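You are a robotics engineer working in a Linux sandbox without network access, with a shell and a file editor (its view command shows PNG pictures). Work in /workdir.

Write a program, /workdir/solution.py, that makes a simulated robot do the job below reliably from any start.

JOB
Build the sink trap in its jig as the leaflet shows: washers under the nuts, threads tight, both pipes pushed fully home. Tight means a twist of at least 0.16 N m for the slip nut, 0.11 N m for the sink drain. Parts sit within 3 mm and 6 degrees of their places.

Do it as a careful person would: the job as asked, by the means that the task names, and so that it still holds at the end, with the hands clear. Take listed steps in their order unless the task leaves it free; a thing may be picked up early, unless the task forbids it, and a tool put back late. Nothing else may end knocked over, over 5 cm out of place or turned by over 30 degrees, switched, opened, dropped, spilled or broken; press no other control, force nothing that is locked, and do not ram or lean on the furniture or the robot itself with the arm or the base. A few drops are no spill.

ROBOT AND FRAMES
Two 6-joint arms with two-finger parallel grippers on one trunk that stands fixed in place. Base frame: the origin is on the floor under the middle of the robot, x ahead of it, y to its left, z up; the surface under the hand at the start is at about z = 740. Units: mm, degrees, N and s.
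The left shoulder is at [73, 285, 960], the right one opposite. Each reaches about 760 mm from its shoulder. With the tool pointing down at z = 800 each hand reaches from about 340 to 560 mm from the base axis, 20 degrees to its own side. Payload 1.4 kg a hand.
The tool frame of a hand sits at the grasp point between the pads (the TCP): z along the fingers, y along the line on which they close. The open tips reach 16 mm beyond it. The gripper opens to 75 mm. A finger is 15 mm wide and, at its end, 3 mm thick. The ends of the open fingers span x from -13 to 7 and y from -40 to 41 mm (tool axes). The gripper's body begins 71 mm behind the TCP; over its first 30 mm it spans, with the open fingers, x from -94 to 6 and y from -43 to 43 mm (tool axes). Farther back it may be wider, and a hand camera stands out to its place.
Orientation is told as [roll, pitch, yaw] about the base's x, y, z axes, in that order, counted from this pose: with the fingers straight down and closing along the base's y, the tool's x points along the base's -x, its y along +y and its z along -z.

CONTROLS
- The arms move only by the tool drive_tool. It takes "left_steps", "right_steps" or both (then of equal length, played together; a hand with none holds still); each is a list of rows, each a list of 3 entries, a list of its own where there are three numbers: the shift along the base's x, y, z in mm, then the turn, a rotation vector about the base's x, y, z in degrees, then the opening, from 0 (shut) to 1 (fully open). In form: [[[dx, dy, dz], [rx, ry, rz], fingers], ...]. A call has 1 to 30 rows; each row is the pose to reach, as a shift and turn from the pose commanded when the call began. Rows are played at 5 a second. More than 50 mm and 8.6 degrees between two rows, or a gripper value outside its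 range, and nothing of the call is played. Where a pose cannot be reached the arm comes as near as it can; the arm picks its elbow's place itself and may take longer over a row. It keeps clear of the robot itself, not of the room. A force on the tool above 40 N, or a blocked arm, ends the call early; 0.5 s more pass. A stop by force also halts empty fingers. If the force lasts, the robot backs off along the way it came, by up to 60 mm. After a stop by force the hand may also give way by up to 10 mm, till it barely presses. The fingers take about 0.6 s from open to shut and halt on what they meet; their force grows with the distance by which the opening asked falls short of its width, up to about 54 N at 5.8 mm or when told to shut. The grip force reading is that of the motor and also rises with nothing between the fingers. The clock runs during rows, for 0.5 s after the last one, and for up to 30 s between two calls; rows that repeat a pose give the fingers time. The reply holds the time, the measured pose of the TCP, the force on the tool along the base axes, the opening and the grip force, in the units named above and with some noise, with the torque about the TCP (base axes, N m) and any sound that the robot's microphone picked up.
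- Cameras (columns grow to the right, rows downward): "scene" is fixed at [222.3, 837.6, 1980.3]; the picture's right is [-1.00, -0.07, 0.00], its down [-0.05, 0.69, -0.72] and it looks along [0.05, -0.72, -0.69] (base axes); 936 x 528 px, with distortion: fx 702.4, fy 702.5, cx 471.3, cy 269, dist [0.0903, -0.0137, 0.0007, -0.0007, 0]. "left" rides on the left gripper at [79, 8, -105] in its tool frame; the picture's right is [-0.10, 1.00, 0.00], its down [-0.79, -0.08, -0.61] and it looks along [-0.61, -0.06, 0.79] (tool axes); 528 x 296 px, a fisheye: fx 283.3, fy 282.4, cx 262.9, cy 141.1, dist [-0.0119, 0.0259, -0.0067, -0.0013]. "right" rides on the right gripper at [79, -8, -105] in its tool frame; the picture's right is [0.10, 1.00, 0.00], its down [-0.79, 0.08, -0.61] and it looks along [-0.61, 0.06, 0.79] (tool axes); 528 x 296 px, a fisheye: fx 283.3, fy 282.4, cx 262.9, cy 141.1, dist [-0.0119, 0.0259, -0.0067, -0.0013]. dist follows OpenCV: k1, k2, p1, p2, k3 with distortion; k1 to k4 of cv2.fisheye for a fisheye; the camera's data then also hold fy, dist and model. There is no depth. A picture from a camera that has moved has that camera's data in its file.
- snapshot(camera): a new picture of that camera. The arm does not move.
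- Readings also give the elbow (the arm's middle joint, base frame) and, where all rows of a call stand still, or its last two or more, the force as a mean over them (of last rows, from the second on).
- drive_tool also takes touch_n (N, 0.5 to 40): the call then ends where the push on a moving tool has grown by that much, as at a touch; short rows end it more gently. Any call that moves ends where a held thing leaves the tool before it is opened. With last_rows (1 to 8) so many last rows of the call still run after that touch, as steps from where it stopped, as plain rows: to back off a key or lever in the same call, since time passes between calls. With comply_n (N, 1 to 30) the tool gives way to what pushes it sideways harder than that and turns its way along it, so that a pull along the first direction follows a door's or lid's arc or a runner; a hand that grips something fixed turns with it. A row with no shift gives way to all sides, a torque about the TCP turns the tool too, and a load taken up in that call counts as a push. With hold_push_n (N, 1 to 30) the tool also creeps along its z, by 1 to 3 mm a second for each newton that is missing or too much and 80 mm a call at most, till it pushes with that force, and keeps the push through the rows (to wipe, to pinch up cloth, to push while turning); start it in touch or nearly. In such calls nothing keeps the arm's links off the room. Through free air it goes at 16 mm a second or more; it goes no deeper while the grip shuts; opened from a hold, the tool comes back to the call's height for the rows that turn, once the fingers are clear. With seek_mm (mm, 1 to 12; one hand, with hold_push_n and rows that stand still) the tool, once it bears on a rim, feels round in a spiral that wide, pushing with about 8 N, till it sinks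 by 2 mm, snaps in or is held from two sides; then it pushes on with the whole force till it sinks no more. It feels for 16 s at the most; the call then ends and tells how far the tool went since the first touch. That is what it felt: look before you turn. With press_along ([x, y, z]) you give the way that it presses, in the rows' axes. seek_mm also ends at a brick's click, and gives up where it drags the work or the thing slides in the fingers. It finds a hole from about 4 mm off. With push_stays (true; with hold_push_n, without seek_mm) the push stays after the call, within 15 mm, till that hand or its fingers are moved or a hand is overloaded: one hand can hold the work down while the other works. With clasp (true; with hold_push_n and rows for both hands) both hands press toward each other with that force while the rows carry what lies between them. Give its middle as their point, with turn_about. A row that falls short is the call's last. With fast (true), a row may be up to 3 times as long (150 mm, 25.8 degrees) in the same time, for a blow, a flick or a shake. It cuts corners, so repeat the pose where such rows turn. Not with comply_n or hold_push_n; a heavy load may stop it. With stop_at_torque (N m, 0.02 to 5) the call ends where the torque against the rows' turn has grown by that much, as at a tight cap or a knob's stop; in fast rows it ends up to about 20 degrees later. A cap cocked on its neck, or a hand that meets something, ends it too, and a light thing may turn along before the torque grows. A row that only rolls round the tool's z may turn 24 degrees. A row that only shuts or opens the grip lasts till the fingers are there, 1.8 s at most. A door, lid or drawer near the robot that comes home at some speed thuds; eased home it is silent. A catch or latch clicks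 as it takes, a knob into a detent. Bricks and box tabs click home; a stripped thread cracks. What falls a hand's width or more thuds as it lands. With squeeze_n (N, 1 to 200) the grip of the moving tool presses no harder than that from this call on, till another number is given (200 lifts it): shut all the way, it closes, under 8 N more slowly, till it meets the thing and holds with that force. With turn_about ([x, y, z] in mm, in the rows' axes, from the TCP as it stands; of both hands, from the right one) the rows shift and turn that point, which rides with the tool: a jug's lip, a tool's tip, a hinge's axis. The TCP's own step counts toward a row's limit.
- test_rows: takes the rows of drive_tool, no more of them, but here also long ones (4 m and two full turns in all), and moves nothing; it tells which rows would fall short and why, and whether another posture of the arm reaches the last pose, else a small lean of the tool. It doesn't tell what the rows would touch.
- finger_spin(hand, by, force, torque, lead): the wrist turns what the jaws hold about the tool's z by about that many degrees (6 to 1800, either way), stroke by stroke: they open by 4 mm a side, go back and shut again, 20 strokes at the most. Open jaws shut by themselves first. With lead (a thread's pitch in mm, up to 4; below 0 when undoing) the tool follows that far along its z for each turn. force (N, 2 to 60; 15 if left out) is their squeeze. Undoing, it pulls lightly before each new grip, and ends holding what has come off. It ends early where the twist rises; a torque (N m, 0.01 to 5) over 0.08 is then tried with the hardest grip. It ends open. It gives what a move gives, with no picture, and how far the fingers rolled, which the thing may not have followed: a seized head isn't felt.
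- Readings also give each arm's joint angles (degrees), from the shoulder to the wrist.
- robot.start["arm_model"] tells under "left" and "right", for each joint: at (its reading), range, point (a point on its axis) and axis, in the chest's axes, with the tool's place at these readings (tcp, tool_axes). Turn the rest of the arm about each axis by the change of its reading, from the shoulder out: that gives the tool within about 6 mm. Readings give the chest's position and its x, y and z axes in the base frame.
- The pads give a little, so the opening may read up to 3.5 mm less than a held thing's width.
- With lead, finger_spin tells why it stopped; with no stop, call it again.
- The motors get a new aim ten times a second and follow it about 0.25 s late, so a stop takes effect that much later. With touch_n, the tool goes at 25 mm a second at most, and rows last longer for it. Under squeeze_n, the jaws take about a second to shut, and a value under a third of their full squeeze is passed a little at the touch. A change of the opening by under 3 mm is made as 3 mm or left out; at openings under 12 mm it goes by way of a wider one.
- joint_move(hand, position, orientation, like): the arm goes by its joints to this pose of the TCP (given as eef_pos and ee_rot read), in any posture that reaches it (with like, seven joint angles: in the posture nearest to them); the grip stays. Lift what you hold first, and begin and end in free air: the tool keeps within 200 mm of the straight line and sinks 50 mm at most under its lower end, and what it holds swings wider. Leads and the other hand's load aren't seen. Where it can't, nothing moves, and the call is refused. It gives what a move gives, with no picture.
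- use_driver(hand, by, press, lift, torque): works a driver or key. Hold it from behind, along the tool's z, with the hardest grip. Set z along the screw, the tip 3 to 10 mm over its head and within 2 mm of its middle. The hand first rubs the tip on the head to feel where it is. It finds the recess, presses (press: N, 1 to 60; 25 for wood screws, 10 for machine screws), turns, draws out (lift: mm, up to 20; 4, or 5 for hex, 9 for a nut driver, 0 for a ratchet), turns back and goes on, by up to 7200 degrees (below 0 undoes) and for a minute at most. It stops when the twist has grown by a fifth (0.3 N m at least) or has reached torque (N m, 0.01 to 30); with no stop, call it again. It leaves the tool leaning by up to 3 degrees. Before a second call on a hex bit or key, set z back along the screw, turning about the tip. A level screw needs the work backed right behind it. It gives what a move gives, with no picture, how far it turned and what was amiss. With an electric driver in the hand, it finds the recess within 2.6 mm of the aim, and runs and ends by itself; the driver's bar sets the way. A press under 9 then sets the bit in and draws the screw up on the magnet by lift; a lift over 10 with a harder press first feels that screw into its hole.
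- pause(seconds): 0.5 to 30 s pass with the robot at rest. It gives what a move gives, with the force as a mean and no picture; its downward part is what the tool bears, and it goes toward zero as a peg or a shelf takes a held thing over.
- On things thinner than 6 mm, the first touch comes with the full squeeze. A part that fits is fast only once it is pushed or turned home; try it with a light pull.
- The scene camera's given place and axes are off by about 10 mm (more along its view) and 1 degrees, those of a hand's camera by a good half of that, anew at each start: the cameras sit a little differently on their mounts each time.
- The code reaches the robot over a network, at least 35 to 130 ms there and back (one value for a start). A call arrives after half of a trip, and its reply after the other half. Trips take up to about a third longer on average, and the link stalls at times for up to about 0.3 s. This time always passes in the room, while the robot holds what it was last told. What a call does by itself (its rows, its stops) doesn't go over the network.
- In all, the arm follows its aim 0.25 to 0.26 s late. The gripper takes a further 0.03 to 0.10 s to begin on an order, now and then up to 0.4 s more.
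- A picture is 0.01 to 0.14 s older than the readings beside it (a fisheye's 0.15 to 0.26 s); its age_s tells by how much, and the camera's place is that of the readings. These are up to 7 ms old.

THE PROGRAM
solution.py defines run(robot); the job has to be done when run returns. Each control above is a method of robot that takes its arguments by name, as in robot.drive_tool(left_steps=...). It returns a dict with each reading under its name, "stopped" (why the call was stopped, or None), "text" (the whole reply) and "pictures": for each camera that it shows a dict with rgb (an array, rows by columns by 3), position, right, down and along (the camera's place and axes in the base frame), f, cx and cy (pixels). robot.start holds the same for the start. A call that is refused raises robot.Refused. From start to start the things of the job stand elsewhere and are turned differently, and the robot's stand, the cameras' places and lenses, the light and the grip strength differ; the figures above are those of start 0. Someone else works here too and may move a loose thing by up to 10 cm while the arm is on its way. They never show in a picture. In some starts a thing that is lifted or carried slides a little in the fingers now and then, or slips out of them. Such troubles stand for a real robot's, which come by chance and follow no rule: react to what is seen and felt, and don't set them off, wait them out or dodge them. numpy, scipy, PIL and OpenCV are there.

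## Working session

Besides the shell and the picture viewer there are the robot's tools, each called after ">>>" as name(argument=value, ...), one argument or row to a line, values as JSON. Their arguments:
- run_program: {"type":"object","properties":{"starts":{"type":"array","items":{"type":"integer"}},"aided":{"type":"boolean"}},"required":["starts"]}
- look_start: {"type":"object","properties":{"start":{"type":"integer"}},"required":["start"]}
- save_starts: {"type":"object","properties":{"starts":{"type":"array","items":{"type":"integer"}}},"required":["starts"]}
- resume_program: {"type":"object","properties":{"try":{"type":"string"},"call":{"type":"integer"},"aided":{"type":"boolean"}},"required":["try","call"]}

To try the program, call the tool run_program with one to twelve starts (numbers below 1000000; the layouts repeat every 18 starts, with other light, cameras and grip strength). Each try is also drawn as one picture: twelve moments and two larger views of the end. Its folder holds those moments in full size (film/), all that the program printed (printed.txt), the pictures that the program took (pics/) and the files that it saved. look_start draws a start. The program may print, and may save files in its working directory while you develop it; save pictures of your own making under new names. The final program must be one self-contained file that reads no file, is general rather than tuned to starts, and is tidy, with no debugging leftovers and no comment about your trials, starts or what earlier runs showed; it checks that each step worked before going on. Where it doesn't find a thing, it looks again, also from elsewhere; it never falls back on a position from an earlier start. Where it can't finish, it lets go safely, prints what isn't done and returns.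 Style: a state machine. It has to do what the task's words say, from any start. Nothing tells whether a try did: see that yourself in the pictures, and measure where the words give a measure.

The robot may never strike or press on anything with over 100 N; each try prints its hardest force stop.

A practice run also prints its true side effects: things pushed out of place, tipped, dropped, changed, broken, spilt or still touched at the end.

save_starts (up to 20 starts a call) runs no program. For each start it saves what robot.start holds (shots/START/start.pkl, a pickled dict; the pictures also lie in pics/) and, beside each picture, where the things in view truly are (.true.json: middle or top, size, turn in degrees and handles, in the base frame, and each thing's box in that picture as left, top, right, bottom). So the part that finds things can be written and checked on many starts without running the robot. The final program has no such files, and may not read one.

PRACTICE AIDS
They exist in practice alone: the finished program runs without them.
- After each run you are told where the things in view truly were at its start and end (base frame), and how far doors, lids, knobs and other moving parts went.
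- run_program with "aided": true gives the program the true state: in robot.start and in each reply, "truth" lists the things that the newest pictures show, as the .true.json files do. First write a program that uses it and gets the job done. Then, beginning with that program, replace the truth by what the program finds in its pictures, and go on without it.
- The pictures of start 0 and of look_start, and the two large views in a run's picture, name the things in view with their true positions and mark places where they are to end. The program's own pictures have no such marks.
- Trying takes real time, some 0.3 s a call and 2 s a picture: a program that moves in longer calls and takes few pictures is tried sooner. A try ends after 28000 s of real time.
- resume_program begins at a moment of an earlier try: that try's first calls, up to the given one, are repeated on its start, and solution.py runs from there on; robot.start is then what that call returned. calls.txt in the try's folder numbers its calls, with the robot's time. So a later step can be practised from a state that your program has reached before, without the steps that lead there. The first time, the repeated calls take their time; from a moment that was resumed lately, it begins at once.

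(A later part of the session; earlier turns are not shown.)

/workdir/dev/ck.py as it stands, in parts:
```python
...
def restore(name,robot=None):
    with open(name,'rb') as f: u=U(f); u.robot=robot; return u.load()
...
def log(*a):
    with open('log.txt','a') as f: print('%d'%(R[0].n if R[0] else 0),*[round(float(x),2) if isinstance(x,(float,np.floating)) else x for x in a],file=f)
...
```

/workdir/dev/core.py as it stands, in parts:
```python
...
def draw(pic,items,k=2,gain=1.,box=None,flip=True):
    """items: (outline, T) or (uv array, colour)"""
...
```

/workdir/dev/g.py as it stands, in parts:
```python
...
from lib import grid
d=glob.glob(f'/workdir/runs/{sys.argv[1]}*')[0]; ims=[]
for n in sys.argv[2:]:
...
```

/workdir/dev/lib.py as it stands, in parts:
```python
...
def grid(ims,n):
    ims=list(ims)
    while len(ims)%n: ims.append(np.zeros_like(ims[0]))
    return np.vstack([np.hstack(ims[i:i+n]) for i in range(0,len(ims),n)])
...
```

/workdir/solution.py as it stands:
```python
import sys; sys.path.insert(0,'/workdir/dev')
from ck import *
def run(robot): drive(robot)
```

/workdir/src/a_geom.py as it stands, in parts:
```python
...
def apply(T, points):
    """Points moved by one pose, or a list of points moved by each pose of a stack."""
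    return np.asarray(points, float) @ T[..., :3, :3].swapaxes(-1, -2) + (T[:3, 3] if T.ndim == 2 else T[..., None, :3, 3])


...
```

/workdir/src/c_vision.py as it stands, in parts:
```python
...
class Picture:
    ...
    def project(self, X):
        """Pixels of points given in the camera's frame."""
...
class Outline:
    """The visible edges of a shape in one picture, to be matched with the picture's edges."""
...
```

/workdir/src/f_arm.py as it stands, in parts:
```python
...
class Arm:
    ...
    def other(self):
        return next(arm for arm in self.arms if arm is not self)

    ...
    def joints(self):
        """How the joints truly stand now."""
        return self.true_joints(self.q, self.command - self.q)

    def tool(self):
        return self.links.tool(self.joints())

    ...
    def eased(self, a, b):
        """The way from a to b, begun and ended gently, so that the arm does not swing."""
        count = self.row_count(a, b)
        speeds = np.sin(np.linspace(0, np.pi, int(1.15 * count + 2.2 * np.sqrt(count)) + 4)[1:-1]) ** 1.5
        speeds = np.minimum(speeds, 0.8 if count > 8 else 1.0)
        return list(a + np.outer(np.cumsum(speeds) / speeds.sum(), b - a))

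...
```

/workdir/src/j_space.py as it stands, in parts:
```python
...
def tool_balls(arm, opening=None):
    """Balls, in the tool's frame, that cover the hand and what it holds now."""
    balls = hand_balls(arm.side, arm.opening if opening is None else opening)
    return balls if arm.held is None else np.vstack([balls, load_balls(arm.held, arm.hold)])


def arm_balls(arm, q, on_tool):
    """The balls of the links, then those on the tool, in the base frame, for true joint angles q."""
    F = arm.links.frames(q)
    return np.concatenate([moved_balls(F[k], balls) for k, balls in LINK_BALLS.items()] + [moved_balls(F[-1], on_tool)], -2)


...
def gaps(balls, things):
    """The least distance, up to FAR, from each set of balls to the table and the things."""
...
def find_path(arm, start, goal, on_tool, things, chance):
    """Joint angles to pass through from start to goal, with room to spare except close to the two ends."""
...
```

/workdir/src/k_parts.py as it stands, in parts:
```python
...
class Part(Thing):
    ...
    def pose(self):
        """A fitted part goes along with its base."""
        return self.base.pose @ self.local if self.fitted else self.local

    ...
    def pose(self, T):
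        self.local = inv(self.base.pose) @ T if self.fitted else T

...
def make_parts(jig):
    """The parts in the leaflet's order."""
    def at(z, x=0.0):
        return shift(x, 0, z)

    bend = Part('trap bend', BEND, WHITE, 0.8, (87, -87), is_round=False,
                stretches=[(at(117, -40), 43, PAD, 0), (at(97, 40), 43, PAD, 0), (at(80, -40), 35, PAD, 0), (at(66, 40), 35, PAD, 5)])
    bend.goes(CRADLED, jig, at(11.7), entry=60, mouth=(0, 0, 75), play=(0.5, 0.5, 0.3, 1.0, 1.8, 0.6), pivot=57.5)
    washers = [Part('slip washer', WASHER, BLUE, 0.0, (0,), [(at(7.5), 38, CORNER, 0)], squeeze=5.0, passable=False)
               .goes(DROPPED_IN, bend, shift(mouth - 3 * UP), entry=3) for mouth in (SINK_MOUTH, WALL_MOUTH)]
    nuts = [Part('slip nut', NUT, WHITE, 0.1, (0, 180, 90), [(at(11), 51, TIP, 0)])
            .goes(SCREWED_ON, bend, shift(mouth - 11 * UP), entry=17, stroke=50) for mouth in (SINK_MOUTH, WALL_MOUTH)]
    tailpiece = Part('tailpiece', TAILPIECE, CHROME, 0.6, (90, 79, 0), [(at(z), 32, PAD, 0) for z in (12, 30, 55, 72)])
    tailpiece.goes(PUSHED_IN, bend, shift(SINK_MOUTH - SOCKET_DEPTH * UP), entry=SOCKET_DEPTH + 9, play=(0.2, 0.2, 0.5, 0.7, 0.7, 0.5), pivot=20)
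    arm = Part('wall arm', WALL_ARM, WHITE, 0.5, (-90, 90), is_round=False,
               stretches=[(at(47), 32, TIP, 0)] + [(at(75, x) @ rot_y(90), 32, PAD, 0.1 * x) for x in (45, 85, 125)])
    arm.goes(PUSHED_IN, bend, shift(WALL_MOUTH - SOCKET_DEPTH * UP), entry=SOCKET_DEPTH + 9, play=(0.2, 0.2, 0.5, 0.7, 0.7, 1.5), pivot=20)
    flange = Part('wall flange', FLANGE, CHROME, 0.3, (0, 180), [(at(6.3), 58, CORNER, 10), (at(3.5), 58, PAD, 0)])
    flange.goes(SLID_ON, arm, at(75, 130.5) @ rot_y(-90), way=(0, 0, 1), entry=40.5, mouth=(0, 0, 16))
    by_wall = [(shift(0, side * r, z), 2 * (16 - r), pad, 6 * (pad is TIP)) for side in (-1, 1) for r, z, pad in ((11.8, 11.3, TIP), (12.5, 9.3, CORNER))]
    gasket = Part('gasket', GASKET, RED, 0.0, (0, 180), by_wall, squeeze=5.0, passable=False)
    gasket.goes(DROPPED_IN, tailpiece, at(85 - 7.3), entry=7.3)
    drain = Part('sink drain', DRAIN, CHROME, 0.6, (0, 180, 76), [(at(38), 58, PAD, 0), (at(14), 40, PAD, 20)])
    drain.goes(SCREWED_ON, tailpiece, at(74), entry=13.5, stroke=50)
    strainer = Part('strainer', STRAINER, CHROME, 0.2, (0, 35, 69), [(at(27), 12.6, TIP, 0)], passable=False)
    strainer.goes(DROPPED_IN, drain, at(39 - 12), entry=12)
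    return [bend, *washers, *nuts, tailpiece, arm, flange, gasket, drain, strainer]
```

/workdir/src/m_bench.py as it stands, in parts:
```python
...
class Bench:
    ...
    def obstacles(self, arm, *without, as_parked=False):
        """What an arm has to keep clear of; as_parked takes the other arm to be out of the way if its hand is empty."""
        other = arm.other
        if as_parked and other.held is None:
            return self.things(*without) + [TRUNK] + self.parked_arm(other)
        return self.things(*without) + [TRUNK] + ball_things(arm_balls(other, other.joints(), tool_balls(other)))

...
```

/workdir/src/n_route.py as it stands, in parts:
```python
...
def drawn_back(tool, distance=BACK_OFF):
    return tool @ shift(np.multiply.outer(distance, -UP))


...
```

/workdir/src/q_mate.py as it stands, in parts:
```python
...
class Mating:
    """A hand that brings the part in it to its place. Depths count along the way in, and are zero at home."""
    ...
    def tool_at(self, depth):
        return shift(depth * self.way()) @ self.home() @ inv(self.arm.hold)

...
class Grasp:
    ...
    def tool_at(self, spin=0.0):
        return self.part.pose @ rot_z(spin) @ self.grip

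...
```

View /workdir/dev/v.png

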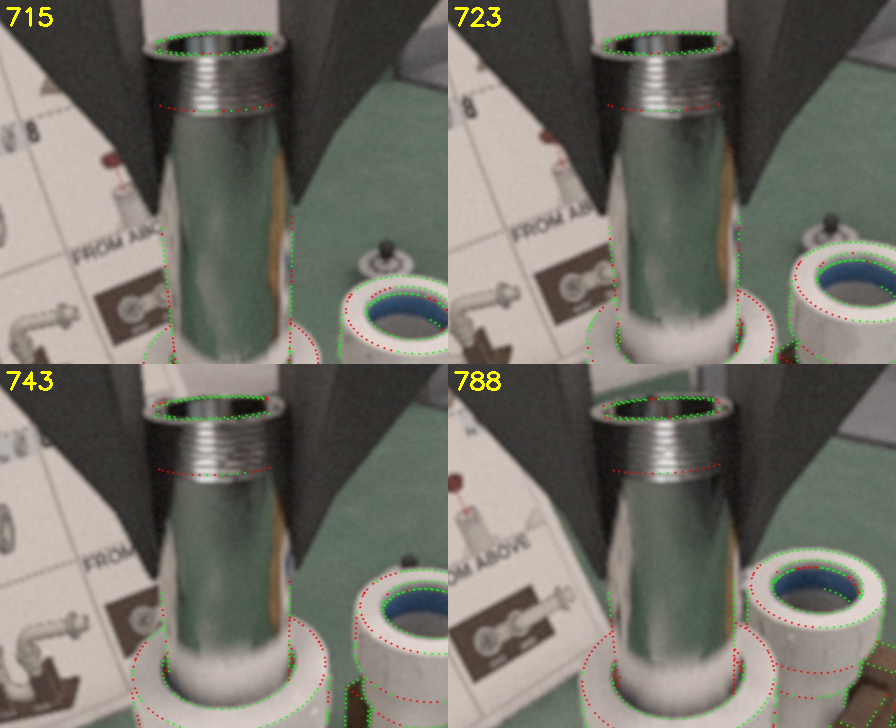

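```bash
cd /workdir; cat > dev/sh.sh <<'E'
#!/bin/bash
# usage: sh.sh run start from to [exclude]
awk -v a=$3 -v b=$4 '$1>=a && $1<=b' /workdir/runs/$1_start$2/log.txt | grep -v "STATE plan\|STATE choose\|STATE handle\|reached${5:+\|$5}" | sed 's/depth //; s/; the commanded pose.*//; s/slip //g; s/ cpu=.*//; s/  */ /g' | cut -c1-${W:-150}
E
chmod +x dev/sh.sh; grep -l "seek_mm" runs/*/solution.py | head -3; dev/sh.sh 059 19 495 560 '#\|advance'; echo; dev/sh.sh 059 25 440 480 '#\|advance'; echo;  dev/sh.sh 059 25 790 815 '#'; echo; dev/sh.sh 059 24 475 545 '#\|advance'; echo; dev/sh.sh 059 18 527 660 '#\|advance'
```

```text
495 closed 50.3 51 53.1
497 PLAN nut place r z15 t27 j3=79 o22
497 STATE bring nut t=876
499 look -6.3 side 45.7 tilt 16.6 F [-2. 2. -4.] w 50.3
499 STATE set_on_thread nut t=880
508 look -14.4 side 22.0 tilt 7.8 F [ 1. -0. -1.] w 50.3
513 look -17.3 side 4.5 tilt 1.5 F [-1. 0. 1.] w 50.3
522 look -18.6 side 0.1 tilt 1.3 F [-0. -0. 0.] w 50.3
525 look -8.4 side 0.9 tilt 2.1 F [-0. 1. -1.] w 50.3
531 look -5.9 side 0.6 tilt 0.8 F [-2. -1. 4.] w 50.3
532 STATE tighten nut t=924
532 grasp 59.65 right 40.69 51 90
539 stroke -5.64 twist 0.15 [-4. -1. 2.] w 51.1
545 stroke -6.3 twist 0.11 [-4. -2. 3.] w 51.1
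555 stroke -5.97 twist 0.1 [-4. -1. 2.] w 51.1

448 look -51.3 side 24.6 tilt 13.3 F [1. 0. 2.] w 50.8
457 look -51.9 side 24.9 tilt 11.8 F [0. 1. 3.] w 50.8
461 look -50.7 side 5.9 tilt 9.8 F [ 0. -0. -1.] w 50.8
470 look -51.1 side 23.2 tilt 9.9 F [ 2. -1. 3.] w 50.8
472 SOUND heard thud
479 look -20.0 side 2.4 tilt 1.2 F [-0. -1. 1.] w 50.8

798 look -18.7 side 42.9 tilt 10.2 F [-1. -2. 3.] w 50.1
807 look -20.3 side 42.4 tilt 9.7 F [-1. -2. 2.] w 50.1
808 advance 0 -16.4 side 41.7 tilt 9.7 F [-2. 0. 3.] w 50.1
809 advance 0 -15.2 side 40.8 tilt 9.1 F [-17. 10. 2.] w 50.1
810 STOPPED drive_tool stopped in row 3 (left hand): the force on the tool passed its limit at 76 N (the readings are from after the stop)
810 TROUBLE the hand was stopped while fitting the nut
810 STATE recover nut t=1506
811 TROUBLE the left arm cannot reach that far
811 STATE recover nut t=1507
814 PLAN nut place l z15 t25 j3=71 o14
814 STATE bring nut t=1510

475 stroke -0.47 twist 0.64 [-3. -0. 1.] w 51.2
479 STATE examine nut t=809
479 EXAMINED nut 0.0 0.0 0.0 bend [ 5.4 0.4 -0.1 0.8 -4.9 -0.3] nut 509 20 878 y-20 t5
479 PLAN nut pick r z16 t37 j3=81 o22 | place r z16 t35 j3=89 o22
483 STOPPED drive_tool stopped in row 1 (right hand): the arm was blocked (hand on something outside)
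483 TROUBLE the right arm was stopped on its way
483 STATE recover nut t=823
485 PLAN nut pick r z16 t37 j3=81 o22 | place r z16 t33 j3=82 o22
489 spotted nut 0.84 [ 0.2 1.4 1.9 1.1 -0. 0. ]
499 closed 50.2 51 53.3
501 PLAN nut place r z15 t34 j3=84 o22
501 STATE bring nut t=844
504 look -33.6 side 14.1 tilt 5.8 F [ 0. -2. -3.] w 50.2
504 STATE set_on_thread nut t=850
507 look -16.9 side 5.2 tilt 3.9 F [-4. -1. -1.] w 50.2
513 look -16.7 side 4.5 tilt 3.6 F [-1. 0. -1.] w 50.2
521 look -16.0 side 4.0 tilt 3.6 F [ 1. -0. 0.] w 50.2
527 look -16.4 side 4.6 tilt 4.0 F [-4. -2. -2.] w 50.2
531 look -9.4 side 1.7 tilt 2.3 F [-5. -2. -2.] w 50.2
538 look 0.3 side 0.9 tilt 1.7 F [-1. -1. -0.] w 50.2
539 STATE tighten nut t=888
539 grasp 84.19 right 26.2 51 90
543 TROUBLE the nut is not to be seen between the fingers
543 STATE recover nut t=892
545 STATE examine nut t=896

527 PLAN nut place r z16 t0 j3=104 o14
527 STATE bring nut t=961
531 look -32.3 side 2.6 tilt 1.8 F [0. 1. 1.] w 50.2
531 STATE set_on_thread nut t=971
540 look -24.5 side 1.3 tilt 2.0 F [-2. 2. -1.] w 50.2
544 look -20.6 side 0.3 tilt 2.9 F [ 1. 1. -1.] w 50.2
552 look -10.4 side 1.0 tilt 4.4 F [-0. 0. -0.] w 50.2
557 look -21.4 side 1.6 tilt 1.3 F [-1. 1. -1.] w 50.2
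561 look -20.2 side 0.3 tilt 1.8 F [-1. 1. -1.] w 50.2
570 look -9.6 side 0.5 tilt 2.4 F [-2. 0. -0.] w 50.2
575 look -9.3 side 1.1 tilt 1.9 F [-1. -0. 4.] w 50.2
575 TROUBLE the nut sticks on its way in
575 STATE recover nut t=1010
579 PLAN nut place r z16 t5 j3=119 o22
579 STATE bring nut t=1016
581 look -29.7 side 2.4 tilt 1.2 F [ 3. -2. 0.] w 50.2
581 STATE set_on_thread nut t=1021
583 look -23.8 side 1.3 tilt 0.8 F [ 0. 1. -1.] w 50.2
591 look -20.5 side 0.6 tilt 0.6 F [-0. -0. -1.] w 50.2
599 look -10.0 side 0.8 tilt 2.3 F [-1. 1. 1.] w 50.2
604 look -9.1 side 1.4 tilt 1.6 F [-1. 1. 4.] w 50.2
604 TROUBLE the nut sticks on its way in
604 STATE recover nut t=1041
608 PLAN nut place r z16 t2 j3=110 o22
608 STATE bring nut t=1047
612 look -55.1 side 7.0 tilt 7.8 F [-0. -1. 3.] w 50.2
612 STATE set_on_thread nut t=1057
621 look -48.6 side 3.3 tilt 10.1 F [-4. -4. 12.] w 50.2
630 look -18.9 side 7.1 tilt 16.8 F [ 0. -0. -1.] w 50.2
639 look -17.5 side 11.6 tilt 3.6 F [ 1. 1. -0.] w 50.2
648 look -19.4 side 12.9 tilt 4.4 F [-0. -0. -0.] w 50.2
651 look -5.0 side 1.2 tilt 6.8 F [ 2. 1. -0.] w 50.2
653 look -2.1 side 3.3 tilt 6.9 F [ 2. 0. -2.] w 50.2
654 STATE tighten nut t=1114
654 grasp 45.53 right 24.0 51 150
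658 TROUBLE the nut is not to be seen between the fingers
658 STATE recover nut t=1122
660 STATE examine nut t=1126
```

```bash
cd /workdir; cat src/j_space.py src/d_hand.py; sed -n 1,83p src/e_kin.py
```

```text
# ---------------------------------------------------------------- keeping clear of things

FAR, ROOMY = 40.0, 22.0
LEVERS = np.radians([650.0, 600.0, 450.0, 260.0, 200.0, 110.0])  # mm that the hand moves for a degree of each joint
LINK_BALLS = {1: [(0, 0, 80, 42), (0, 0, 140, 40), (0, 0, 200, 40), (0, 0, 264, 46)],
              2: [(-45, 0, 55, 40), (-60, 0, 105, 36), (-60, 0, 150, 36), (-60, 0, 195, 36), (-60, 0, 245, 46)],
              3: [(0, 0, 37, 40), (0, 0, 74, 46)]}
TRUNK = Thing('trunk', Shape([Box((-90, -440, 805), (168, 440, 905)), Box((-110, -65, 890), (20, 65, 1600))], (0, 0, 900), 700, 5.0),
              pose=IDENTITY)


def moved_balls(T, balls):
    balls = np.asarray(balls, float)
    P = apply(T, balls[:, :3])
    return np.concatenate([P, np.broadcast_to(balls[:, 3:], P.shape[:-1] + (1,))], -1)


def load_balls(thing, hold):
    """Balls that cover a thing held at pose `hold` in the tool's frame."""
    P = thing.shape.surface(14.0 if thing.shape.radius > 40 else 10.0)
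    return moved_balls(hold, np.hstack([P, np.ones((len(P), 1))]))


def tool_balls(arm, opening=None):
    """Balls, in the tool's frame, that cover the hand and what it holds now."""
    balls = hand_balls(arm.side, arm.opening if opening is None else opening)
    return balls if arm.held is None else np.vstack([balls, load_balls(arm.held, arm.hold)])


def arm_balls(arm, q, on_tool):
    """The balls of the links, then those on the tool, in the base frame, for true joint angles q."""
    F = arm.links.frames(q)
    return np.concatenate([moved_balls(F[k], balls) for k, balls in LINK_BALLS.items()] + [moved_balls(F[-1], on_tool)], -2)


def ball_thing(balls):
    middle = balls[:, :3].mean(0)
    radius = np.max(np.linalg.norm(balls[:, :3] - middle, axis=1) + balls[:, 3])
    return Thing('arm', Shape([Balls(balls)], middle, radius, 2.0), pose=IDENTITY)


def ball_things(balls):
    """An arm's balls as two obstacles: its links and its hand."""
    return [ball_thing(group) for group in np.split(balls, [sum(map(len, LINK_BALLS.values()))])]


def gaps(balls, things):
    """The least distance, up to FAR, from each set of balls to the table and the things."""
    P, r = balls[..., :3], balls[..., 3]
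    gap = np.minimum(P[..., 2] - TABLE_Z - r, FAR)
    for thing in things:
        near = np.linalg.norm(P - thing.middle, axis=-1) - r < thing.shape.radius + FAR
        if near.any():
            gap[near] = np.minimum(gap[near], thing.distance(P[near]) - r[near])
    return gap.min(-1)


def ball_gap(some, others):
    some, others = some.reshape(-1, 4), others.reshape(-1, 4)
    return (cdist(some[:, :3], others[:, :3]) - some[:, 3:] - others[:, 3]).min()


def travel(a, b):
    """A measure, in mm, of the way between two sets of joint angles."""
    return np.linalg.norm((np.asarray(b) - a) * LEVERS, axis=-1)


def cheapest_route(start, moves, is_goal, effort=4000):
    """Best-first search that tests a move only once it looks best. Returns the moves' details, or None.

    moves(state) yields (cost, estimate of the rest, next state, test); test() gives None or (further cost, detail).
    """
    order = itertools.count()
    heap, reached = [(0.0, next(order), 0.0, start, None, [])], set()
    while heap and effort > 0:
        estimate, _, cost, state, test, route = heapq.heappop(heap)
        if state in reached:
            continue
        if test is not None:
            effort -= 1
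            result = test()
            if result is not None:
                heapq.heappush(heap, (estimate + result[0], next(order), cost + result[0], state, None, route + [result[1]]))
        elif is_goal(state):
            return route
        else:
            reached.add(state)
            for step, rest, following, test in moves(state):
                heapq.heappush(heap, (cost + step + rest, next(order), cost + step, following, test, route))
    return None


def find_path(arm, start, goal, on_tool, things, chance):
    """Joint angles to pass through from start to goal, with room to spare except close to the two ends."""
    ends = np.array([start, goal])
    tight = gaps(arm_balls(arm, ends, on_tool), things) - 1.5
    tools = arm.links.tool(ends)
    backed = [shift(0, 0, up) @ tools @ shift(0, 0, -back) for up, back in ((50, 0), (0, 50), (40, 40), (110, 0), (80, 60), (170, 50))]
    homes = [[q[0], *HOME[1:]] for q in ends] + [[q[0], -25, 90, *q[3:]] for q in ends]
    centres = np.vstack([ends, homes])
    scattered = centres[chance.integers(len(centres), size=60)] + chance.normal(size=(60, 6)) * [15, 15, 15, 20, 20, 30]
    vias = np.vstack([arm.links.joints(np.vstack(backed)), homes, scattered])
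    vias = vias[joint_margin(vias) > 3]
    nodes = np.vstack([ends, vias[gaps(arm_balls(arm, vias, on_tool), things) > ROOMY + 5]])

    def test(i, j):
        Q = np.linspace(nodes[i], nodes[j], int(travel(nodes[i], nodes[j]) / 12) + 2)
        needed = np.minimum(ROOMY, np.min([gap + 0.08 * travel(end, Q) for gap, end in zip(tight, ends)], 0))
        return (0.0, nodes[j]) if np.all(gaps(arm_balls(arm, Q, on_tool), things) > needed) else None

    def moves(i):
        for j, (step, rest) in enumerate(zip(travel(nodes[i], nodes), travel(nodes[1], nodes))):
            yield step + 40, rest, j, functools.partial(test, i, j)

    return cheapest_route(0, moves, lambda i: i == 1, 300)


def outward(azimuth, tilt, roll=0.0):
    """Orientation of a tool that leans from straight down toward an azimuth."""
    return rot_z(azimuth) @ rot_y(-np.asarray(tilt, float)) @ TOOL_DOWN @ rot_z(roll)


def viewpoints(arm, target, near, far, dip, chance, count=2500):
    """True joint angles at which the camera sees a target `dip` degrees beyond the fingertips, and their ranges."""
    R = outward(heading(target - arm.links.base) + chance.uniform(-55, 55, count), chance.uniform(-25, 45, count),
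                chance.uniform(-45, 45, count))
    ranges = chance.uniform(near, far, count)
    seen = apply(arm.seat @ rot_x(dip), ranges[:, None] * UP)
    Q = arm.links.joints(shift(target) @ R @ shift(-seen))
    usable = joint_margin(Q) > 4
    return Q[usable], ranges[usable]


# ---------------------------------------------------------------- the gripper
# Finger points are (x, u, z) in the tool's frame, with u counted outward from the pad.

FULL_OPENING = 75.0
FINGER_TIP = [(-17.6, 0.5, 1.9), (-4.4, 0.1, 14.5), (7.4, 0.5, 16.0), (6.5, 3.0, 14.5), (6.65, 7.65, -12.5)]
FINGER_EDGES = {-1: [(-46.6, 1.9, -35.6)] + FINGER_TIP + [(6.4, 23.7, -50.1), (3.8, 25.7, -63.0)],
                1: [(-55.2, 1.8, -46.2)] + FINGER_TIP + [(7.1, 24.7, -55.1), (6.8, 25.0, -62.0)]}
SLIDER_EDGES = ([(7.25, -8.0, -64.9), (7.25, -33.0, -64.9)], [(3.3, -35.3, -65.1), (1.5, -35.3, -71.7)])
FINGER_BALLS = np.array([  # x, u, z, radius
    (5.3, 1.6, 14.3, 1.7), (1.0, 1.6, 14.0, 1.7), (-3.2, 1.6, 13.3, 1.7),
    (4.8, 2.1, 9.5, 2.2), (-1.5, 2.1, 9.0, 2.2), (-7.5, 2.1, 8.0, 2.2),
    (4.3, 2.7, 3.0, 2.7), (-5.0, 2.7, 2.5, 2.7), (-14.0, 2.7, 1.5, 2.7),
    (3.6, 3.5, -5.0, 3.5), (-8.0, 3.5, -5.0, 3.5), (-19.0, 3.5, -5.5, 3.5),
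    (2.5, 4.6, -15.0, 4.7), (-11.0, 4.6, -15.0, 4.7), (-25.0, 4.6, -15.0, 4.7),
    (0.5, 7.0, -27.0, 7.5), (-16.0, 7.0, -27.0, 7.5), (-32.0, 7.0, -27.0, 7.5),
    (-2.0, 10.5, -41.0, 10.5), (-21.0, 10.5, -41.0, 10.5), (-40.0, 10.5, -41.0, 10.5),
    (-3.0, 14.0, -57.0, 14.0), (-29.0, 14.0, -57.0, 14.0), (-55.0, 14.0, -57.0, 14.0), (-78.0, 13.0, -68.0, 15.0)])
BODY_BALLS = np.array([(x, y, -78.0, 17.0) for x in (-82, -56, -30, -4) for y in (-32, -11, 11, 32)]
                      + [(-44, 0, -105, 36), (-44, 0, -135, 36), (15, 0, -118, 15), (42, 0, -118, 14), (62, 0, -116, 14)])


def finger_points(points, side, finger, opening):
    P = np.array(points, float)
    P[..., 1] = side * finger * (P[..., 1] + opening / 2)
    return P


def nominal_seat(side):
    """The hand camera's pose in the tool's frame, as designed."""
    return shift(79, -8 * side, -105) @ rot_z(90 - 5.6 * side) @ rot_x(-37.75)


def finger_shape(side, opening):
    lines = [finger_points(FINGER_EDGES[finger], side, finger, opening) for finger in (-1, 1)]
    lines += [finger_points(edge, side, -1, opening) for edge in SLIDER_EDGES]
    return Shape([Lines(*map(list, lines))], (0, 0, -20), 1.0)


def hand_blocks(side, opening):
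    """Corners of convex blocks that cover what the hand's own camera sees of it."""
    blocks = [[(x, y, z) for x in (-94, 9) for y in (-47, 47) for z in (-71, -100)],
              finger_points([(x, u, z) for x in (-15, 7.5) for u in (-35.5, 25) for z in (-64.8, -80)], side, -1, opening),
              finger_points([(x, u, z) for x in (-94, -70) for u in (-35.5, 25) for z in (-64.8, -80)], side, 1, opening)]
    for finger, edge in FINGER_EDGES.items():
        blocks.append(finger_points(FINGER_TIP, side, finger, opening))
        upper = edge[:2] + edge[5:] + [(-70, 2, -63), (-70, 25, -63), (7, 25, -72), (7, 3, -63)]
        blocks.append(finger_points(upper, side, finger, opening))
    return [np.array(block, float) for block in blocks]


@functools.lru_cache(maxsize=200)
def hand_balls(side, opening):
    """Balls (x, y, z, radius) that cover the gripper and its camera."""
    fingers = [finger_points(FINGER_BALLS, side, finger, opening) for finger in (-1, 1)]
    return np.vstack(fingers + [BODY_BALLS, [(83, -8 * side, -110, 24)]])


# ---------------------------------------------------------------- arm kinematics

TOOL_DOWN = np.diag([-1.0, 1.0, -1.0, 1.0])
JOINT_LOW = np.array([-148.0, -88.0, 22.0, -88.0, 3.0, -118.0])
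JOINT_HIGH = np.array([173.0, 118.0, 175.0, 88.0, 177.0, 118.0])
WRIST_TO_TCP = np.array([44.0, 0.0, 166.3])
UPPER_ARM, FOREARM, WRIST_LINK = 264.0, np.array([-60.0, 0.0, 245.0]), 74.0
STIFFNESS = np.radians([80.0, 80.0, 80.0, 10.0, 10.0, 10.0])  # N m per degree


class Kinematics:
    """One arm's links. side is +1 for the right arm and -1 for its mirror image, the left one."""

    def __init__(self, side):
        self.side = side
        self.base = np.array([60.0, -300.0 * side, 960.0])

    def frames(self, q):
        s, q = self.side, np.moveaxis(np.asarray(q, float), -1, 0)
        F = [shift(self.base) @ rot_z(s * q[0])]
        for link in (shift(20, 0, 0) @ rot_y(q[1]), shift(0, 0, UPPER_ARM) @ rot_y(q[2]), shift(FOREARM) @ rot_y(q[3]),
                     shift(0, 0, WRIST_LINK) @ rot_x(s * (q[4] - 90)), rot_z(s * q[5]), shift(WRIST_TO_TCP)):
            F.append(F[-1] @ link)
        return F

    def tool(self, q):
        return self.frames(q)[-1]

    def axes(self, F):
        signs = (self.side, 1, 1, 1, self.side, self.side)
        return [sign * f[..., :3, column] for f, sign, column in zip(F, signs, (2, 1, 1, 1, 0, 2))]

    def jacobian(self, q, point):
        """Shift of a point that rides with the tool (mm) and turn of the tool (degrees) for each degree of each joint."""
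        F = self.frames(q)
        axes = np.array(self.axes(F))
        return np.hstack([np.radians(np.cross(axes, point - np.array([f[:3, 3] for f in F[:6]]))), axes]).T

    def gravity(self, q):
        """Rough torque of the arm's weight on each joint, N m."""
        F = self.frames(q)
        masses = ((1, 1.3, (0, 0, 132, 1)), (2, 1.0, (-50, 0, 130, 1)), (3, 0.45, (0, 0, 55, 1)), (5, 1.0, (10, 0, 60, 1)))
        middles = [(k, mass, F[k] @ middle) for k, mass, middle in masses]
        torques = []
        for j, axis in enumerate(self.axes(F)):
            moment = sum(mass * (middle - F[j][..., 3]) for k, mass, middle in middles if k >= j)
            torques.append(9.81e-3 * (axis[..., 1] * moment[..., 0] - axis[..., 0] * moment[..., 1]))
        return np.stack(torques, -1)

    def joints(self, T):
        """Joint angles for tool poses; a pose too far away gives a stretched elbow, beyond its range."""
        s = self.side
        wrist = T[..., :3, 3] - T[..., :3, :3] @ WRIST_TO_TCP - self.base
        azimuth = np.degrees(np.arctan2(wrist[..., 1], wrist[..., 0]))
        M = rot_z(-azimuth) @ T
        sway = np.degrees(np.arcsin(np.clip(-M[..., 1, 2], -1, 1)))
        pitch = (np.degrees(np.arctan2(M[..., 0, 2], M[..., 2, 2])) + 60) % 360 - 60
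        roll = np.degrees(np.arctan2(M[..., 1, 0], M[..., 1, 1]))
        r = np.hypot(wrist[..., 0], wrist[..., 1]) - 20 - WRIST_LINK * np.sin(np.radians(pitch))
        z = wrist[..., 2] - WRIST_LINK * np.cos(np.radians(pitch))
        a, b = UPPER_ARM, norm(FOREARM)
        cosine = (r * r + z * z - a * a - b * b) / (2 * a * b)
        bend = np.arccos(np.clip(cosine, -1, 1))
        shoulder = np.degrees(np.arctan2(r, z) - np.arctan2(b * np.sin(bend), a + b * np.cos(bend)))
        elbow = np.degrees(bend + np.arctan2(-FOREARM[0], FOREARM[2])) - 100 * np.maximum(cosine - 1, 0)
        return np.stack([s * azimuth, shoulder, elbow, pitch - shoulder - elbow, 90 + s * sway, s * roll], -1)


def joint_margin(q):
    return np.minimum(q - JOINT_LOW, JOINT_HIGH - q).min(-1)


# How an arm truly stands differs from its readings by joint offsets, by the give of its gears under the
# motors' torque, and by their play.
ARM_ERROR_SPREAD = np.array([2.5] * 6 + [0.02, 0.03, 0.04, 0.3, 0.3, 0.2] + [0.08, 0.02, 0.02, 0.05, 0.06, 0.06])


def arm_bends(errors, gravity, lead):
    give, play = errors[6:12] + [0.06, 0.06, 0.06, 0.5, 0.5, 0.5], errors[12:] + [0.08, 0, 0, 0, 0.02, 0.02]
    torque = gravity - [0, 9, 5, 0, 0, 0] - STIFFNESS * lead
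    return errors[:6] + give * torque - play * np.clip(np.divide(lead, [0.25, 1.2, 0.8, 0.7, 0.7, 0.5]), -1, 1)
```

```bash
cd /workdir; c() { awk -v a=$2 -v b=$3 '$1>=a && $1<=b {printf "%s:%s%s ", $1, $2, ($4=="drive_tool"?"":substr($4,1,4))}' runs/059_start$1/calls.txt; echo; }; c 19 480 502; c 25 425 450; c 25 775 800; c 24 478 505; c 18 603 613; dev/sh.sh 059 25 397 448 '#\|advance'; dev/sh.sh 059 25 734 798 '#\|advance'; python - <<'E'
import numpy as np
np.set_printoptions(linewidth=200,suppress=True,precision=1)
for s in (19,25,24,18):
    L=np.loadtxt(f'/workdir/runs/059_start{s}/lag.txt')
    d=L[:,14:20]-L[:,8:14]*[.18,1.2,.9,.72,.68,.55]
    big=np.flatnonzero(np.abs(d).max(1)>2)
    print(s,len(L))
    for i in big[:14]: print('  ',i,L[i,:2],L[i,2:8],L[i,8:14].astype(int),L[i,14:20])
E
```

```text
480:848.2 481:850.6 482:850.7snap 483:857.2 484:858.5 485:865.1 486:866.3 487:866.4snap 488:868.2 489:868.3snap 490:870.2 491:870.3snap 492:871.4 493:872.4 494:872.5snap 495:874.0 496:876.0 497:876.0snap 498:880.3 499:880.3snap 500:885.9 501:889.9 502:894.1 
425:740.5 426:741.9 427:743.4 428:744.4 429:745.9 430:746.0snap 431:750.0 432:751.4 433:755.5 434:756.9 435:758.0 436:759.4 437:760.9 438:762.3 439:762.5snap 440:766.9 441:771.0 442:775.2 443:776.7 444:778.1 445:779.6 446:781.0 447:782.5 448:782.7snap 449:787.4 450:788.9 
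775:1429.1 776:1429.3snap 777:1430.7 778:1432.0 779:1432.2snap 780:1439.0 781:1441.0 782:1445.9 783:1450.8 784:1452.0 785:1453.3 786:1454.5 787:1455.8 788:1457.0 789:1457.2snap 790:1463.7 791:1468.3 792:1473.1 793:1474.4 794:1475.8 795:1477.1 796:1478.3 797:1479.6 798:1479.7snap 799:1486.0 800:1490.8 
478:808.6 479:808.8snap 480:814.7 481:816.1 482:822.7 483:823.4 484:824.3 485:826.7 486:828.2 487:829.0join 488:832.4 489:832.4snap 490:834.3 491:834.4snap 492:836.1 493:836.2snap 494:837.3 495:838.3 496:839.3 497:840.2 498:840.3snap 499:842.1 500:844.1 501:844.2snap 502:846.2 503:849.6 504:849.6snap 505:853.0 
603:1041.3 604:1041.4snap 605:1042.6 606:1044.7 607:1047.1 608:1047.2snap 609:1054.2 610:1055.8 611:1056.6join 612:1056.7snap 613:1060.9 
397 EXAMINED washer 1.4 0.6 0.3 bend [ 4.4 -0.2 0.3 0. -3.6 -0.6] washer 509 38 865 y-65 t4
397 PLAN nut pick l z16 t29 j3=78 o22 | place l z16 t30 j3=93 o22
401 spotted nut 0.88 [-2.4 0.1 -1.2 0. -0.7 -0.3]
416 closed 50.7 51 52.1
418 PLAN nut place l z16 t32 j3=95 o22
418 STATE bring nut t=728
421 look -41.3 side 25.7 tilt 7.2 F [ 0. -0. 1.] w 50.7
421 STATE set_on_thread nut t=732
430 look -46.6 side 12.3 tilt 0.8 F [-2. 2. 3.] w 50.7
439 look -49.0 side 24.0 tilt 3.2 F [ 1. -0. 2.] w 50.8
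448 look -51.3 side 24.6 tilt 13.3 F [1. 0. 2.] w 50.8
734 STATE examine nut t=1346
734 EXAMINED nut 0.0 0.0 0.0 bend [ 4.7 0.5 -0. 1.1 -4.5 -0.4] nut 508 120 878 y-151 t4
734 PLAN nut pick l z16 t29 j3=124 o22 | place l z16 t31 j3=82 o14
737 spotted nut 0.88 [-0.5 2.5 2.3 -0.4 -0.6 2.4]
745 closed 50.1 51 51.8
747 PLAN nut place l z15 t31 j3=84 o14
747 STATE bring nut t=1361
749 look -8.9 side 47.5 tilt 4.6 F [-8. 5. -1.] w 50.2
749 STATE set_on_thread nut t=1364
758 look -16.8 side 42.3 tilt 10.6 F [ 0. -2. 3.] w 50.1
767 look -16.8 side 42.7 tilt 11.0 F [ 0. -1. 2.] w 50.1
776 look -14.9 side 43.3 tilt 11.0 F [ 0. -0. 3.] w 50.1
779 look -14.6 side 43.1 tilt 10.2 F [-8. 3. 1.] w 50.1
789 look -21.1 side 42.1 tilt 9.9 F [-0. -0. 3.] w 50.1
798 look -18.7 side 42.9 tilt 10.2 F [-1. -2. 3.] w 50.1
19 117
   82 [1.  0.1] [ 31.2  37.5  75.2  41.   86.5 -11. ] [-1  0 -1  1 -1 -1] [-1.7 -1.8 -2.6 -0.1  2.9 -1.3]
25 128
   71 [-1. -1.] [22.7 47.2 47.  72.5 93.2 16.1] [ 0  0  1  0  0 -1] [ 0.4 -2.   1.5 -1.2  0.5 -0.6]
   98 [-1.   0.1] [ 32.5  33.4  82.6  39.9 102.1  31.2] [ 0  1 -1  1  1  1] [ 0.5  0.8 -2.7 -6.3  0.9  1.6]
24 109
   74 [1.  0.1] [ 25.2  33.8  80.5  37.3  69.8 -32.7] [-1 -1 -1  1 -1 -1] [-0.1 -0.9 -1.9 -1.4  3.  -1.2]
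18 295
   83 [1.  0.1] [-46.2  13.1 103.4  61.5  86.6  45.5] [-1  1  0 -1  1  1] [ 0.4  3.2  1.7 -3.7 -0.1  1.5]
   91 [-1. -1.] [ 52.3  67.   27.3  55.7  67.1 -64.6] [-1  1 -1  1 -1 -1] [-0.4 -0.7  2.3  0.1 -0.9 -0.9]
```

```bash
cd /workdir/dev; cat core.py | head -30; cat > t_path.py <<'E'
from ck import *
np.set_printoptions(linewidth=200,suppress=True,precision=1)
def load(run,call,state):
    return restore(f'/workdir/runs/{run}/ck_{call}_{state}.pkl')[0]
for run,call,state in (('059_start19',497,'bring'),('059_start25',418,'bring'),('059_start25',747,'bring'),('059_start24',501,'bring'),('059_start24',479,'handle')):
    job=load(run,call,state); b=job.bench; m=job.move; arm=m.arm
    if state=='bring': q=arm.links.joints(Mating(b,job.part,m).tool_at(-job.part.run))
    else: q=arm.links.joints(drawn_back(m.tool)); arm.other.q=PARKED; arm.opening=m.opening
    things=b.obstacles(arm)
    path=find_path(arm,arm.joints(),q,tool_balls(arm),things+[CLUTTER],b.chance)
    print(run,call,arm.name,'from',arm.joints(),'vias',len(path),q)
    a=arm.joints()
    for v in path:
        Q=np.array(arm.eased(a,v)); a=v
        B=arm_balls(arm,Q,tool_balls(arm)); G=np.array([gaps(B,[t]) for t in things])
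        print('  n',len(Q),'gap',G.min(0).astype(int)[-16:],{things[i].name for i in G.argmin(0)[G.min(0)<28]}); print('  z',arm.links.tool(Q)[-16:,2,3].astype(int))
E
python t_path.py
```

```text
import glob,os,pickle,json,time
for _f in sorted(glob.glob('/workdir/src/*.py')): exec(compile(open(_f).read(),_f,'exec'))
from lib import grid,show,zoom
np.set_printoptions(precision=2,suppress=True,linewidth=200)
def draw(pic,items,k=2,gain=1.,box=None,flip=True):
    """items: (outline, T) or (uv array, colour)"""
    im=cv2.resize(pic.rgb,None,fx=k,fy=k,interpolation=cv2.INTER_CUBIC)
    im=(255*np.clip(im/255.*gain,0,1)**.75).astype(np.uint8)
    for it in items:
        if isinstance(it[0],Outline):
            o,T=it
            if o.count<8: continue
            o.seek(T,2); e,w=o.errors(T,1.5); pts=zip(o.uv,[(0,255,0) if g else (255,0,0) for g in (abs(e)<1.2)&(w>.1)])
        else: pts=[(u,it[1]) for u in it[0]]
        for u,c in pts: cv2.circle(im,tuple(int(round(((a+.5)*k-.5)*16)) for a in u),14 if k>2 else 10,c,-1,cv2.LINE_AA,4)
    if box is not None:
        (cx,cy),w,h=box; x0=int(np.clip(cx-w/2,0,pic.width-w)); y0=int(np.clip(cy-h/2,0,pic.height-h)); im=im[y0*k:(y0+h)*k,x0*k:(x0+w)*k]
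    return np.ascontiguousarray(im[::-1,::-1]) if flip and pic.fisheye else im
from scipy.spatial import cKDTree
def refine_dims(make,D,views,free,its=4,prior=(20,20,20,5,5,5),reach=2.5,sd=2.,others=None,spacing=2.):
    """views: list of [pic,T]; T updated in place"""
    for it in range(its):
        sh=make(**D); sh2=[make(**{**D,k:D[k]+.1}) for k in free]
        H=np.eye(len(free))/sd**2; g=np.zeros(len(free)); sup=[]; es=[]
        for v in views:
            p,U=v[:2]; ot=v[2] if len(v)>2 else ()
            o=Outline(p,sh,U,ot,spacing=spacing)
            if o.count<10: continue
            x,_=fit(lambda x:[U@nudge(x)],[o],prior,(reach,2)); U=v[1]=U@nudge(x)
            o=Outline(p,sh,U,ot,spacing=spacing); sup.append(o.support(U)); o.seek(U,reach); e,w=o.errors(U,reach*.4); es.append(e[w>.3])
059_start19 497 right from [ 59.1  38.5 101.7   8.1  91.1   1.6] vias 1 [ 26.4  37.3  73.7  41.2  88.3 -11.7]
  n 16 gap [28 31 35 40 40 40 40 32 11  0 -3 -1  6 10 12 14] {'trap bend', 'slip nut', 'slip washer'}
  z [790 792 796 802 810 820 831 843 856 868 879 888 896 901 904 905]
059_start25 418 left from [ 3.3 49.8 81.4 17.5 91.2  0.7] vias 1 [21.  24.6 91.3 31.6 87.5  1.6]
  n 13 gap [25 31 40 40 40 26 16  6 -2  0  7 12 13] {'jig', 'slip washer', 'trap bend'}
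  z [788 793 803 816 831 849 866 882 896 907 914 919 920]
059_start25 747 left from [ 30.4  24.4 125.3  -0.2  93.6   8. ] vias 2 [ 32.5  33.5  80.8  35.9 102.3  29.8]
  n 8 gap [16 18 27 33 40 40 40 40] {'slip nut'}
  z [793 804 821 843 865 883 895 899]
  n 9 gap [40 34 25 17 14 16 15 14 14] {'slip nut', 'slip washer'}
  z [900 902 904 906 907 907 906 905 905]
059_start24 501 right from [51.7 50.9 82.1  8.1 85.2 -5.2] vias 2 [ 25.5  34.7  79.9  34.6  73.3 -31.4]
  n 7 gap [31 40 40 40 40 40 40] set()
  z [792 802 817 833 847 856 860]
  n 13 gap [40 40 40 40 30  7 -3 -3 -2  6 12 13 14] {'trap bend', 'slip nut', 'slip washer'}
  z [860 862 864 868 872 878 884 889 894 899 902 903 904]
059_start24 479 right from [-30.2 -12.6  97.9  70.   89.7  -0.2] vias 1 [53.7 45.2 90.4  7.1 92.8  3.7]
  n 35 gap [40 30 24  1 -2 13  2  7 19 33 34 31 29 28 29 29] {'trap bend', 'slip nut', 'slip washer'}
  z [924 911 898 884 870 856 844 833 824 816 809 804 800 797 796 795]
```

```bash
cd /workdir/dev; cat > gz.py <<'E'
"""zoom on the joint: gz.py RUN n...; overlays the saved poses"""
from ck import *
d=glob.glob(f'/workdir/runs/{sys.argv[1]}*')[0]; ims=[]
SHP={'jig':JIG,'trap bend':BEND,'slip washer':WASHER,'slip nut':NUT,'tailpiece':TAILPIECE,'wall arm':WALL_ARM,'wall flange':FLANGE,'gasket':GASKET,'sink drain':DRAIN,'strainer':STRAINER}
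W,H,K=[int(v) for v in os.environ.get('Z','150,110,3').split(',')]
for n in sys.argv[2:]:
    pic,poses=pickle.load(open(f'{d}/g/{n}.pkl','rb')); placed=[(SHP[k],T) for k,T in poses if k in SHP]
    items=[(Outline(pic,*one,[o for o in placed if o is not one],spacing=5),one[1]) for one in placed] if not os.environ.get('RAW') else []
    uv=pic.project(apply(placed[-1][1],[0,0,float(os.environ.get('AT',0))]))
    im=draw(pic,items,K,box=(uv,W,H))[...,::-1].copy(); cv2.putText(im,n,(5,22),0,.7,(0,255,255),2); ims.append(im)
cv2.imwrite('/workdir/dev/v.png',grid(ims,min(len(ims),2 if len(ims) in (2,4) else 3)))
E
python gz.py 059_start23 693 696 747 751
```

```text
(no output)
```

View /workdir/dev/v.png

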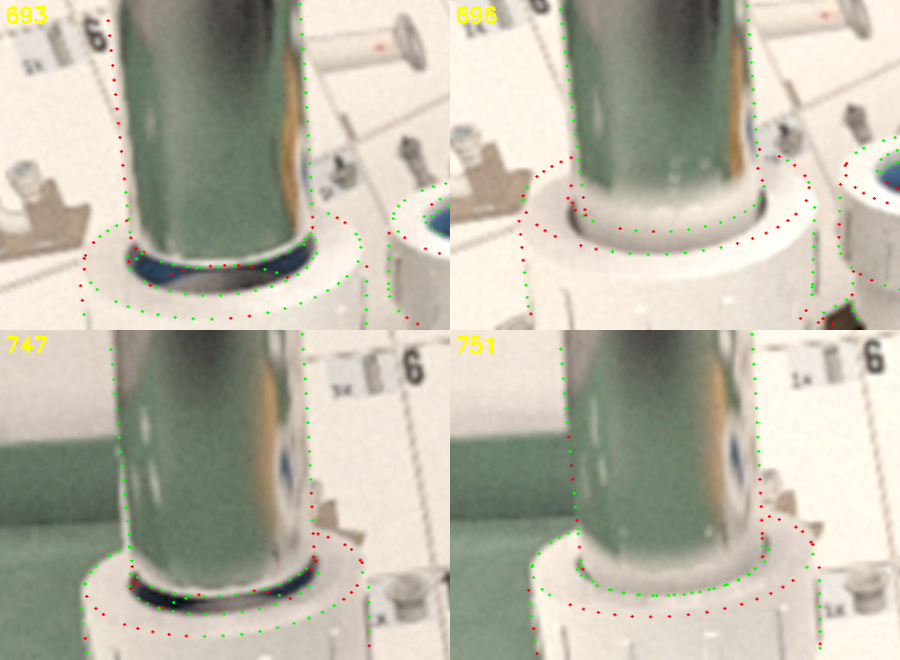

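```bash
cd /workdir; sed -n '/^class Outline/,$p' src/c_vision.py
```

```text
class Outline:
    """The visible edges of a shape in one picture, to be matched with the picture's edges."""
    FAINT, CLEAR = 0.012, 0.05

    def __init__(self, picture, shape, T, others=(), spacing=3.0, mask=True):
        """T is the shape's pose in the camera's frame; others are (shape, pose in that frame)."""
        self.picture, self.hue = picture, shape.hue
        eye = inv(T)[:3, 3]
        P, along = shape.edges(eye, spacing * norm(eye - shape.middle) / picture.focal[0])
        uv = picture.project(apply(T, P))
        inside = np.all((uv > 2) & (uv < [picture.width - 3, picture.height - 3]), 1)
        self.masked = mask
        length = np.linalg.norm(np.cross(along, unit(eye - P)), axis=1)
        evenly = np.diff(np.floor(np.cumsum(np.minimum(1.2 * length, 1))), prepend=0) > 0
        keep = (picture.shows(uv) if mask else inside) & (length > 0.2) & evenly
        P, along = P[keep], along[keep]
        keep = ~shape.hides(P, eye)
        P, along = P[keep], along[keep]
        for other, U in others:
            keep = ~other.hides(apply(inv(U) @ T, P), inv(U)[:3, 3])
            P, along = P[keep], along[keep]
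        self.points, self.along, self.count = P, along, len(P)

    def projected(self, T):
        uv = self.picture.project(apply(T, self.points))
        d = unit(self.picture.project(apply(T, self.points + 0.1 * self.along)) - uv)
        return uv, np.stack([d[:, 1], -d[:, 0]], 1)

    def match_at(self, T, offsets):
        """Mean edge match (0 to 1) of the outline when shifted by each of the pixel offsets."""
        uv, normal = self.projected(T)
        every = max(1, self.count // 150)
        uv, normal = uv[::every, None] + offsets, normal[::every]
        strength, level = self.picture.edge_strength(uv, normal)
        match = np.clip((strength / level - 0.5 * self.FAINT) / self.CLEAR, 0, 1) ** 0.7
        return (np.where(self.picture.shows(uv), match, 0.15) if self.masked else match).mean(0)

    def search(self, T, doubt, chance):
        """The nudge of the shape, within about the covariance `doubt`, that best lays the outline on edges."""
        picture, every = self.picture, max(1, self.count // 80)
        P, normal = self.points[::every], self.projected(T)[1][::every]
        ridges = picture.ridges() * (1.0 if self.hue is None else picture.close_to(self.hue))
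        direction = np.round(np.degrees(np.arctan2(normal[:, 1], normal[:, 0])) / 22.5).astype(int) % 8
        motions = np.array([np.tile(e, (len(P), 1)) for e in np.eye(3)] + [np.radians(np.cross(e, P)) for e in np.eye(3)]) @ T[:3, :3].T
        X, prior = apply(T, P), np.linalg.inv(doubt)
        J = np.sum((picture.project(X + 0.01 * motions) - picture.project(X)) * normal, -1) * 100
        nudges = chance.multivariate_normal(np.zeros(6), 2 * doubt, 4000)
        for blur in (3.0, 1.6, 1.0, 0.6, 0.0):
            u, v = np.moveaxis(np.round(picture.project(X + np.tensordot(nudges, motions, 1))).astype(int), -1, 0)
            match = ridges[direction, v.clip(0, picture.height - 1), u.clip(0, picture.width - 1)].mean(1)
            best = nudges[np.argsort(0.005 * np.sum(nudges @ prior * nudges, 1) - match)[:int(10 + 30 * blur)]]
            if blur:
                scatter = np.linalg.inv((2 + 4 / blur) * prior + 3 * J @ J.T / (len(P) * blur ** 2))
                nudges = np.vstack([best, chance.choice(best, 1200) + chance.multivariate_normal(np.zeros(6), scatter, 1200)])
        return best[0]

    def seek(self, T, reach):
        """Find up to three picture edges near each outline point."""
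        self.uv, self.normal = self.projected(T)
        steps = np.arange(-reach - 0.5, reach + 0.75, 0.5)
        spots = self.uv[:, None] + self.normal[:, None] * steps[:, None]
        side = np.stack([-self.normal[:, 1], self.normal[:, 0]], 1)[:, None]
        s, level = self.picture.edge_strength(spots, self.normal)
        s = (s + sum(self.picture.edge_strength(spots + k * side, self.normal)[0] for k in (-1.2, 1.2))) / 3
        a, b, c = s[:, :-2], s[:, 1:-1], s[:, 2:]
        peak = np.where((b > a) & (b >= c), b / level[:, 1:-1], 0)
        if self.masked:
            peak *= self.picture.shows(spots[:, 1:-1])
        if self.hue is not None:
            peak *= sample(self.picture.close_to(self.hue), spots[:, 1:-1])
        place = steps[1:-1] + 0.25 * (c - a) / np.maximum(2 * b - a - c, 1e-6)
        best = np.argsort(-peak, 1)[:, :3]
        peak, self.found = np.take_along_axis(peak, best, 1), np.take_along_axis(place, best, 1)
        self.worth = np.clip((peak - self.FAINT) / self.CLEAR, 0, 1) ** 0.7 * (0.4 + 0.6 * peak / (peak[:, :1] + 1e-9))

    def errors(self, T, scale):
        """Distance of each point from its best edge, and the weight of that match."""
        moved = np.sum((self.picture.project(apply(T, self.points)) - self.uv) * self.normal, 1)
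        error = moved[:, None] - self.found
        weight = self.worth / (1 + (error / scale) ** 2) ** 2
        best = np.argmax(weight, 1)[:, None]
        return np.take_along_axis(error, best, 1)[:, 0], np.take_along_axis(weight, best, 1)[:, 0]

    def equations(self, T, scale):
        """Normal equations for a nudge of the shape in its own frame."""
        error, weight = self.errors(T, scale)
        X = apply(T, self.points)
        uv = self.picture.project(X)
        slope = np.stack([np.sum((self.picture.project(X + 0.01 * e) - uv) * self.normal, 1) for e in np.eye(3)], 1)
        slope = 100 * slope @ T[:3, :3]
        J = np.hstack([slope, np.radians(np.cross(self.points, slope))])
        weight = weight / (1.3 * max(scale, 1.0)) ** 2
        return J.T @ (J * weight[:, None]), J.T @ (error * weight)

    def support(self, T):
        """Share of the outline that lies on picture edges."""
        if self.count < 8:
            return 0.0
        self.seek(T, 2)
        error, weight = self.errors(T, 1.5)
        return float(np.mean((np.abs(error) < 1.2) & (weight > 0.1)))


def linearised(poses_of, x):
    """The poses for the numbers x, and how each pose is nudged by each number."""
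    poses = np.array(poses_of(x))
    return poses, np.stack([1e3 * as_nudge(inv(poses) @ np.array(poses_of(x + 1e-3 * e))) for e in np.eye(len(x))], -1)


def sought(poses_of, outlines, doubt, x, chance):
    """Numbers near x, within the covariance `doubt`, found by a wide search for each outline that is not None."""
    change = np.zeros(len(x))
    for outline, T, chain in zip(outlines, *linearised(poses_of, x)):
        if outline is not None and outline.count >= 20:
            own = chain @ doubt @ chain.T + 1e-4 * np.eye(6)
            change += doubt @ chain.T @ np.linalg.solve(own, outline.search(T, own, chance) - chain @ change)
    return x + change


def fit(poses_of, outlines, spread, stages, x=None):
    """Find the numbers x, expected within `spread` of zero, for which poses_of(x) lays the outlines on the edges.

    Returns x and its information matrix.
    """
    prior = np.diag(1.0 / np.square(spread)) if np.ndim(spread) == 1 else spread
    x = np.zeros(len(prior)) if x is None else np.array(x, float)
    H = prior
    for reach in stages:
        poses, chains = linearised(poses_of, x)
        used = [i for i, outline in enumerate(outlines) if outline.count >= 8]
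        for i in used:
            outlines[i].seek(poses[i], reach)
        for scale in (0.7 * reach, 0.5 * reach, 0.4 * reach):
            H, g = prior.copy(), prior @ x
            for i in used:
                A, b = outlines[i].equations(poses[i], scale)
                H += chains[i].T @ A @ chains[i]
                g += chains[i].T @ b
            x = x - np.linalg.solve(H, g)
            poses = poses_of(x)
    return x, H


def pixel_offsets(radius, step):
    line = np.arange(-int(radius / step), int(radius / step) + 1) * step
    offsets = np.stack(np.meshgrid(line, line), -1).reshape(-1, 2).astype(float)
    return offsets[np.hypot(*offsets.T) <= radius + 1e-6]


def slid(outline, T, radius, count=1):
    """The best poses, best first, that result from sliding the outline over the picture by up to `radius` pixels."""
    offsets = pixel_offsets(radius, 1.5)
    match = outline.match_at(T, offsets) * (1 - 0.2 * (np.hypot(*offsets.T) / radius) ** 2)
    middle = outline.picture.project(apply(T, outline.points.mean(0)))
    poses = []
    for _ in range(count):
        best = offsets[np.argmax(match)]
        match[np.hypot(*(offsets - best).T) < 5] = -1
        poses.append(swing(*outline.picture.rays(np.array([middle, middle + best]))) @ T)
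    return poses
```

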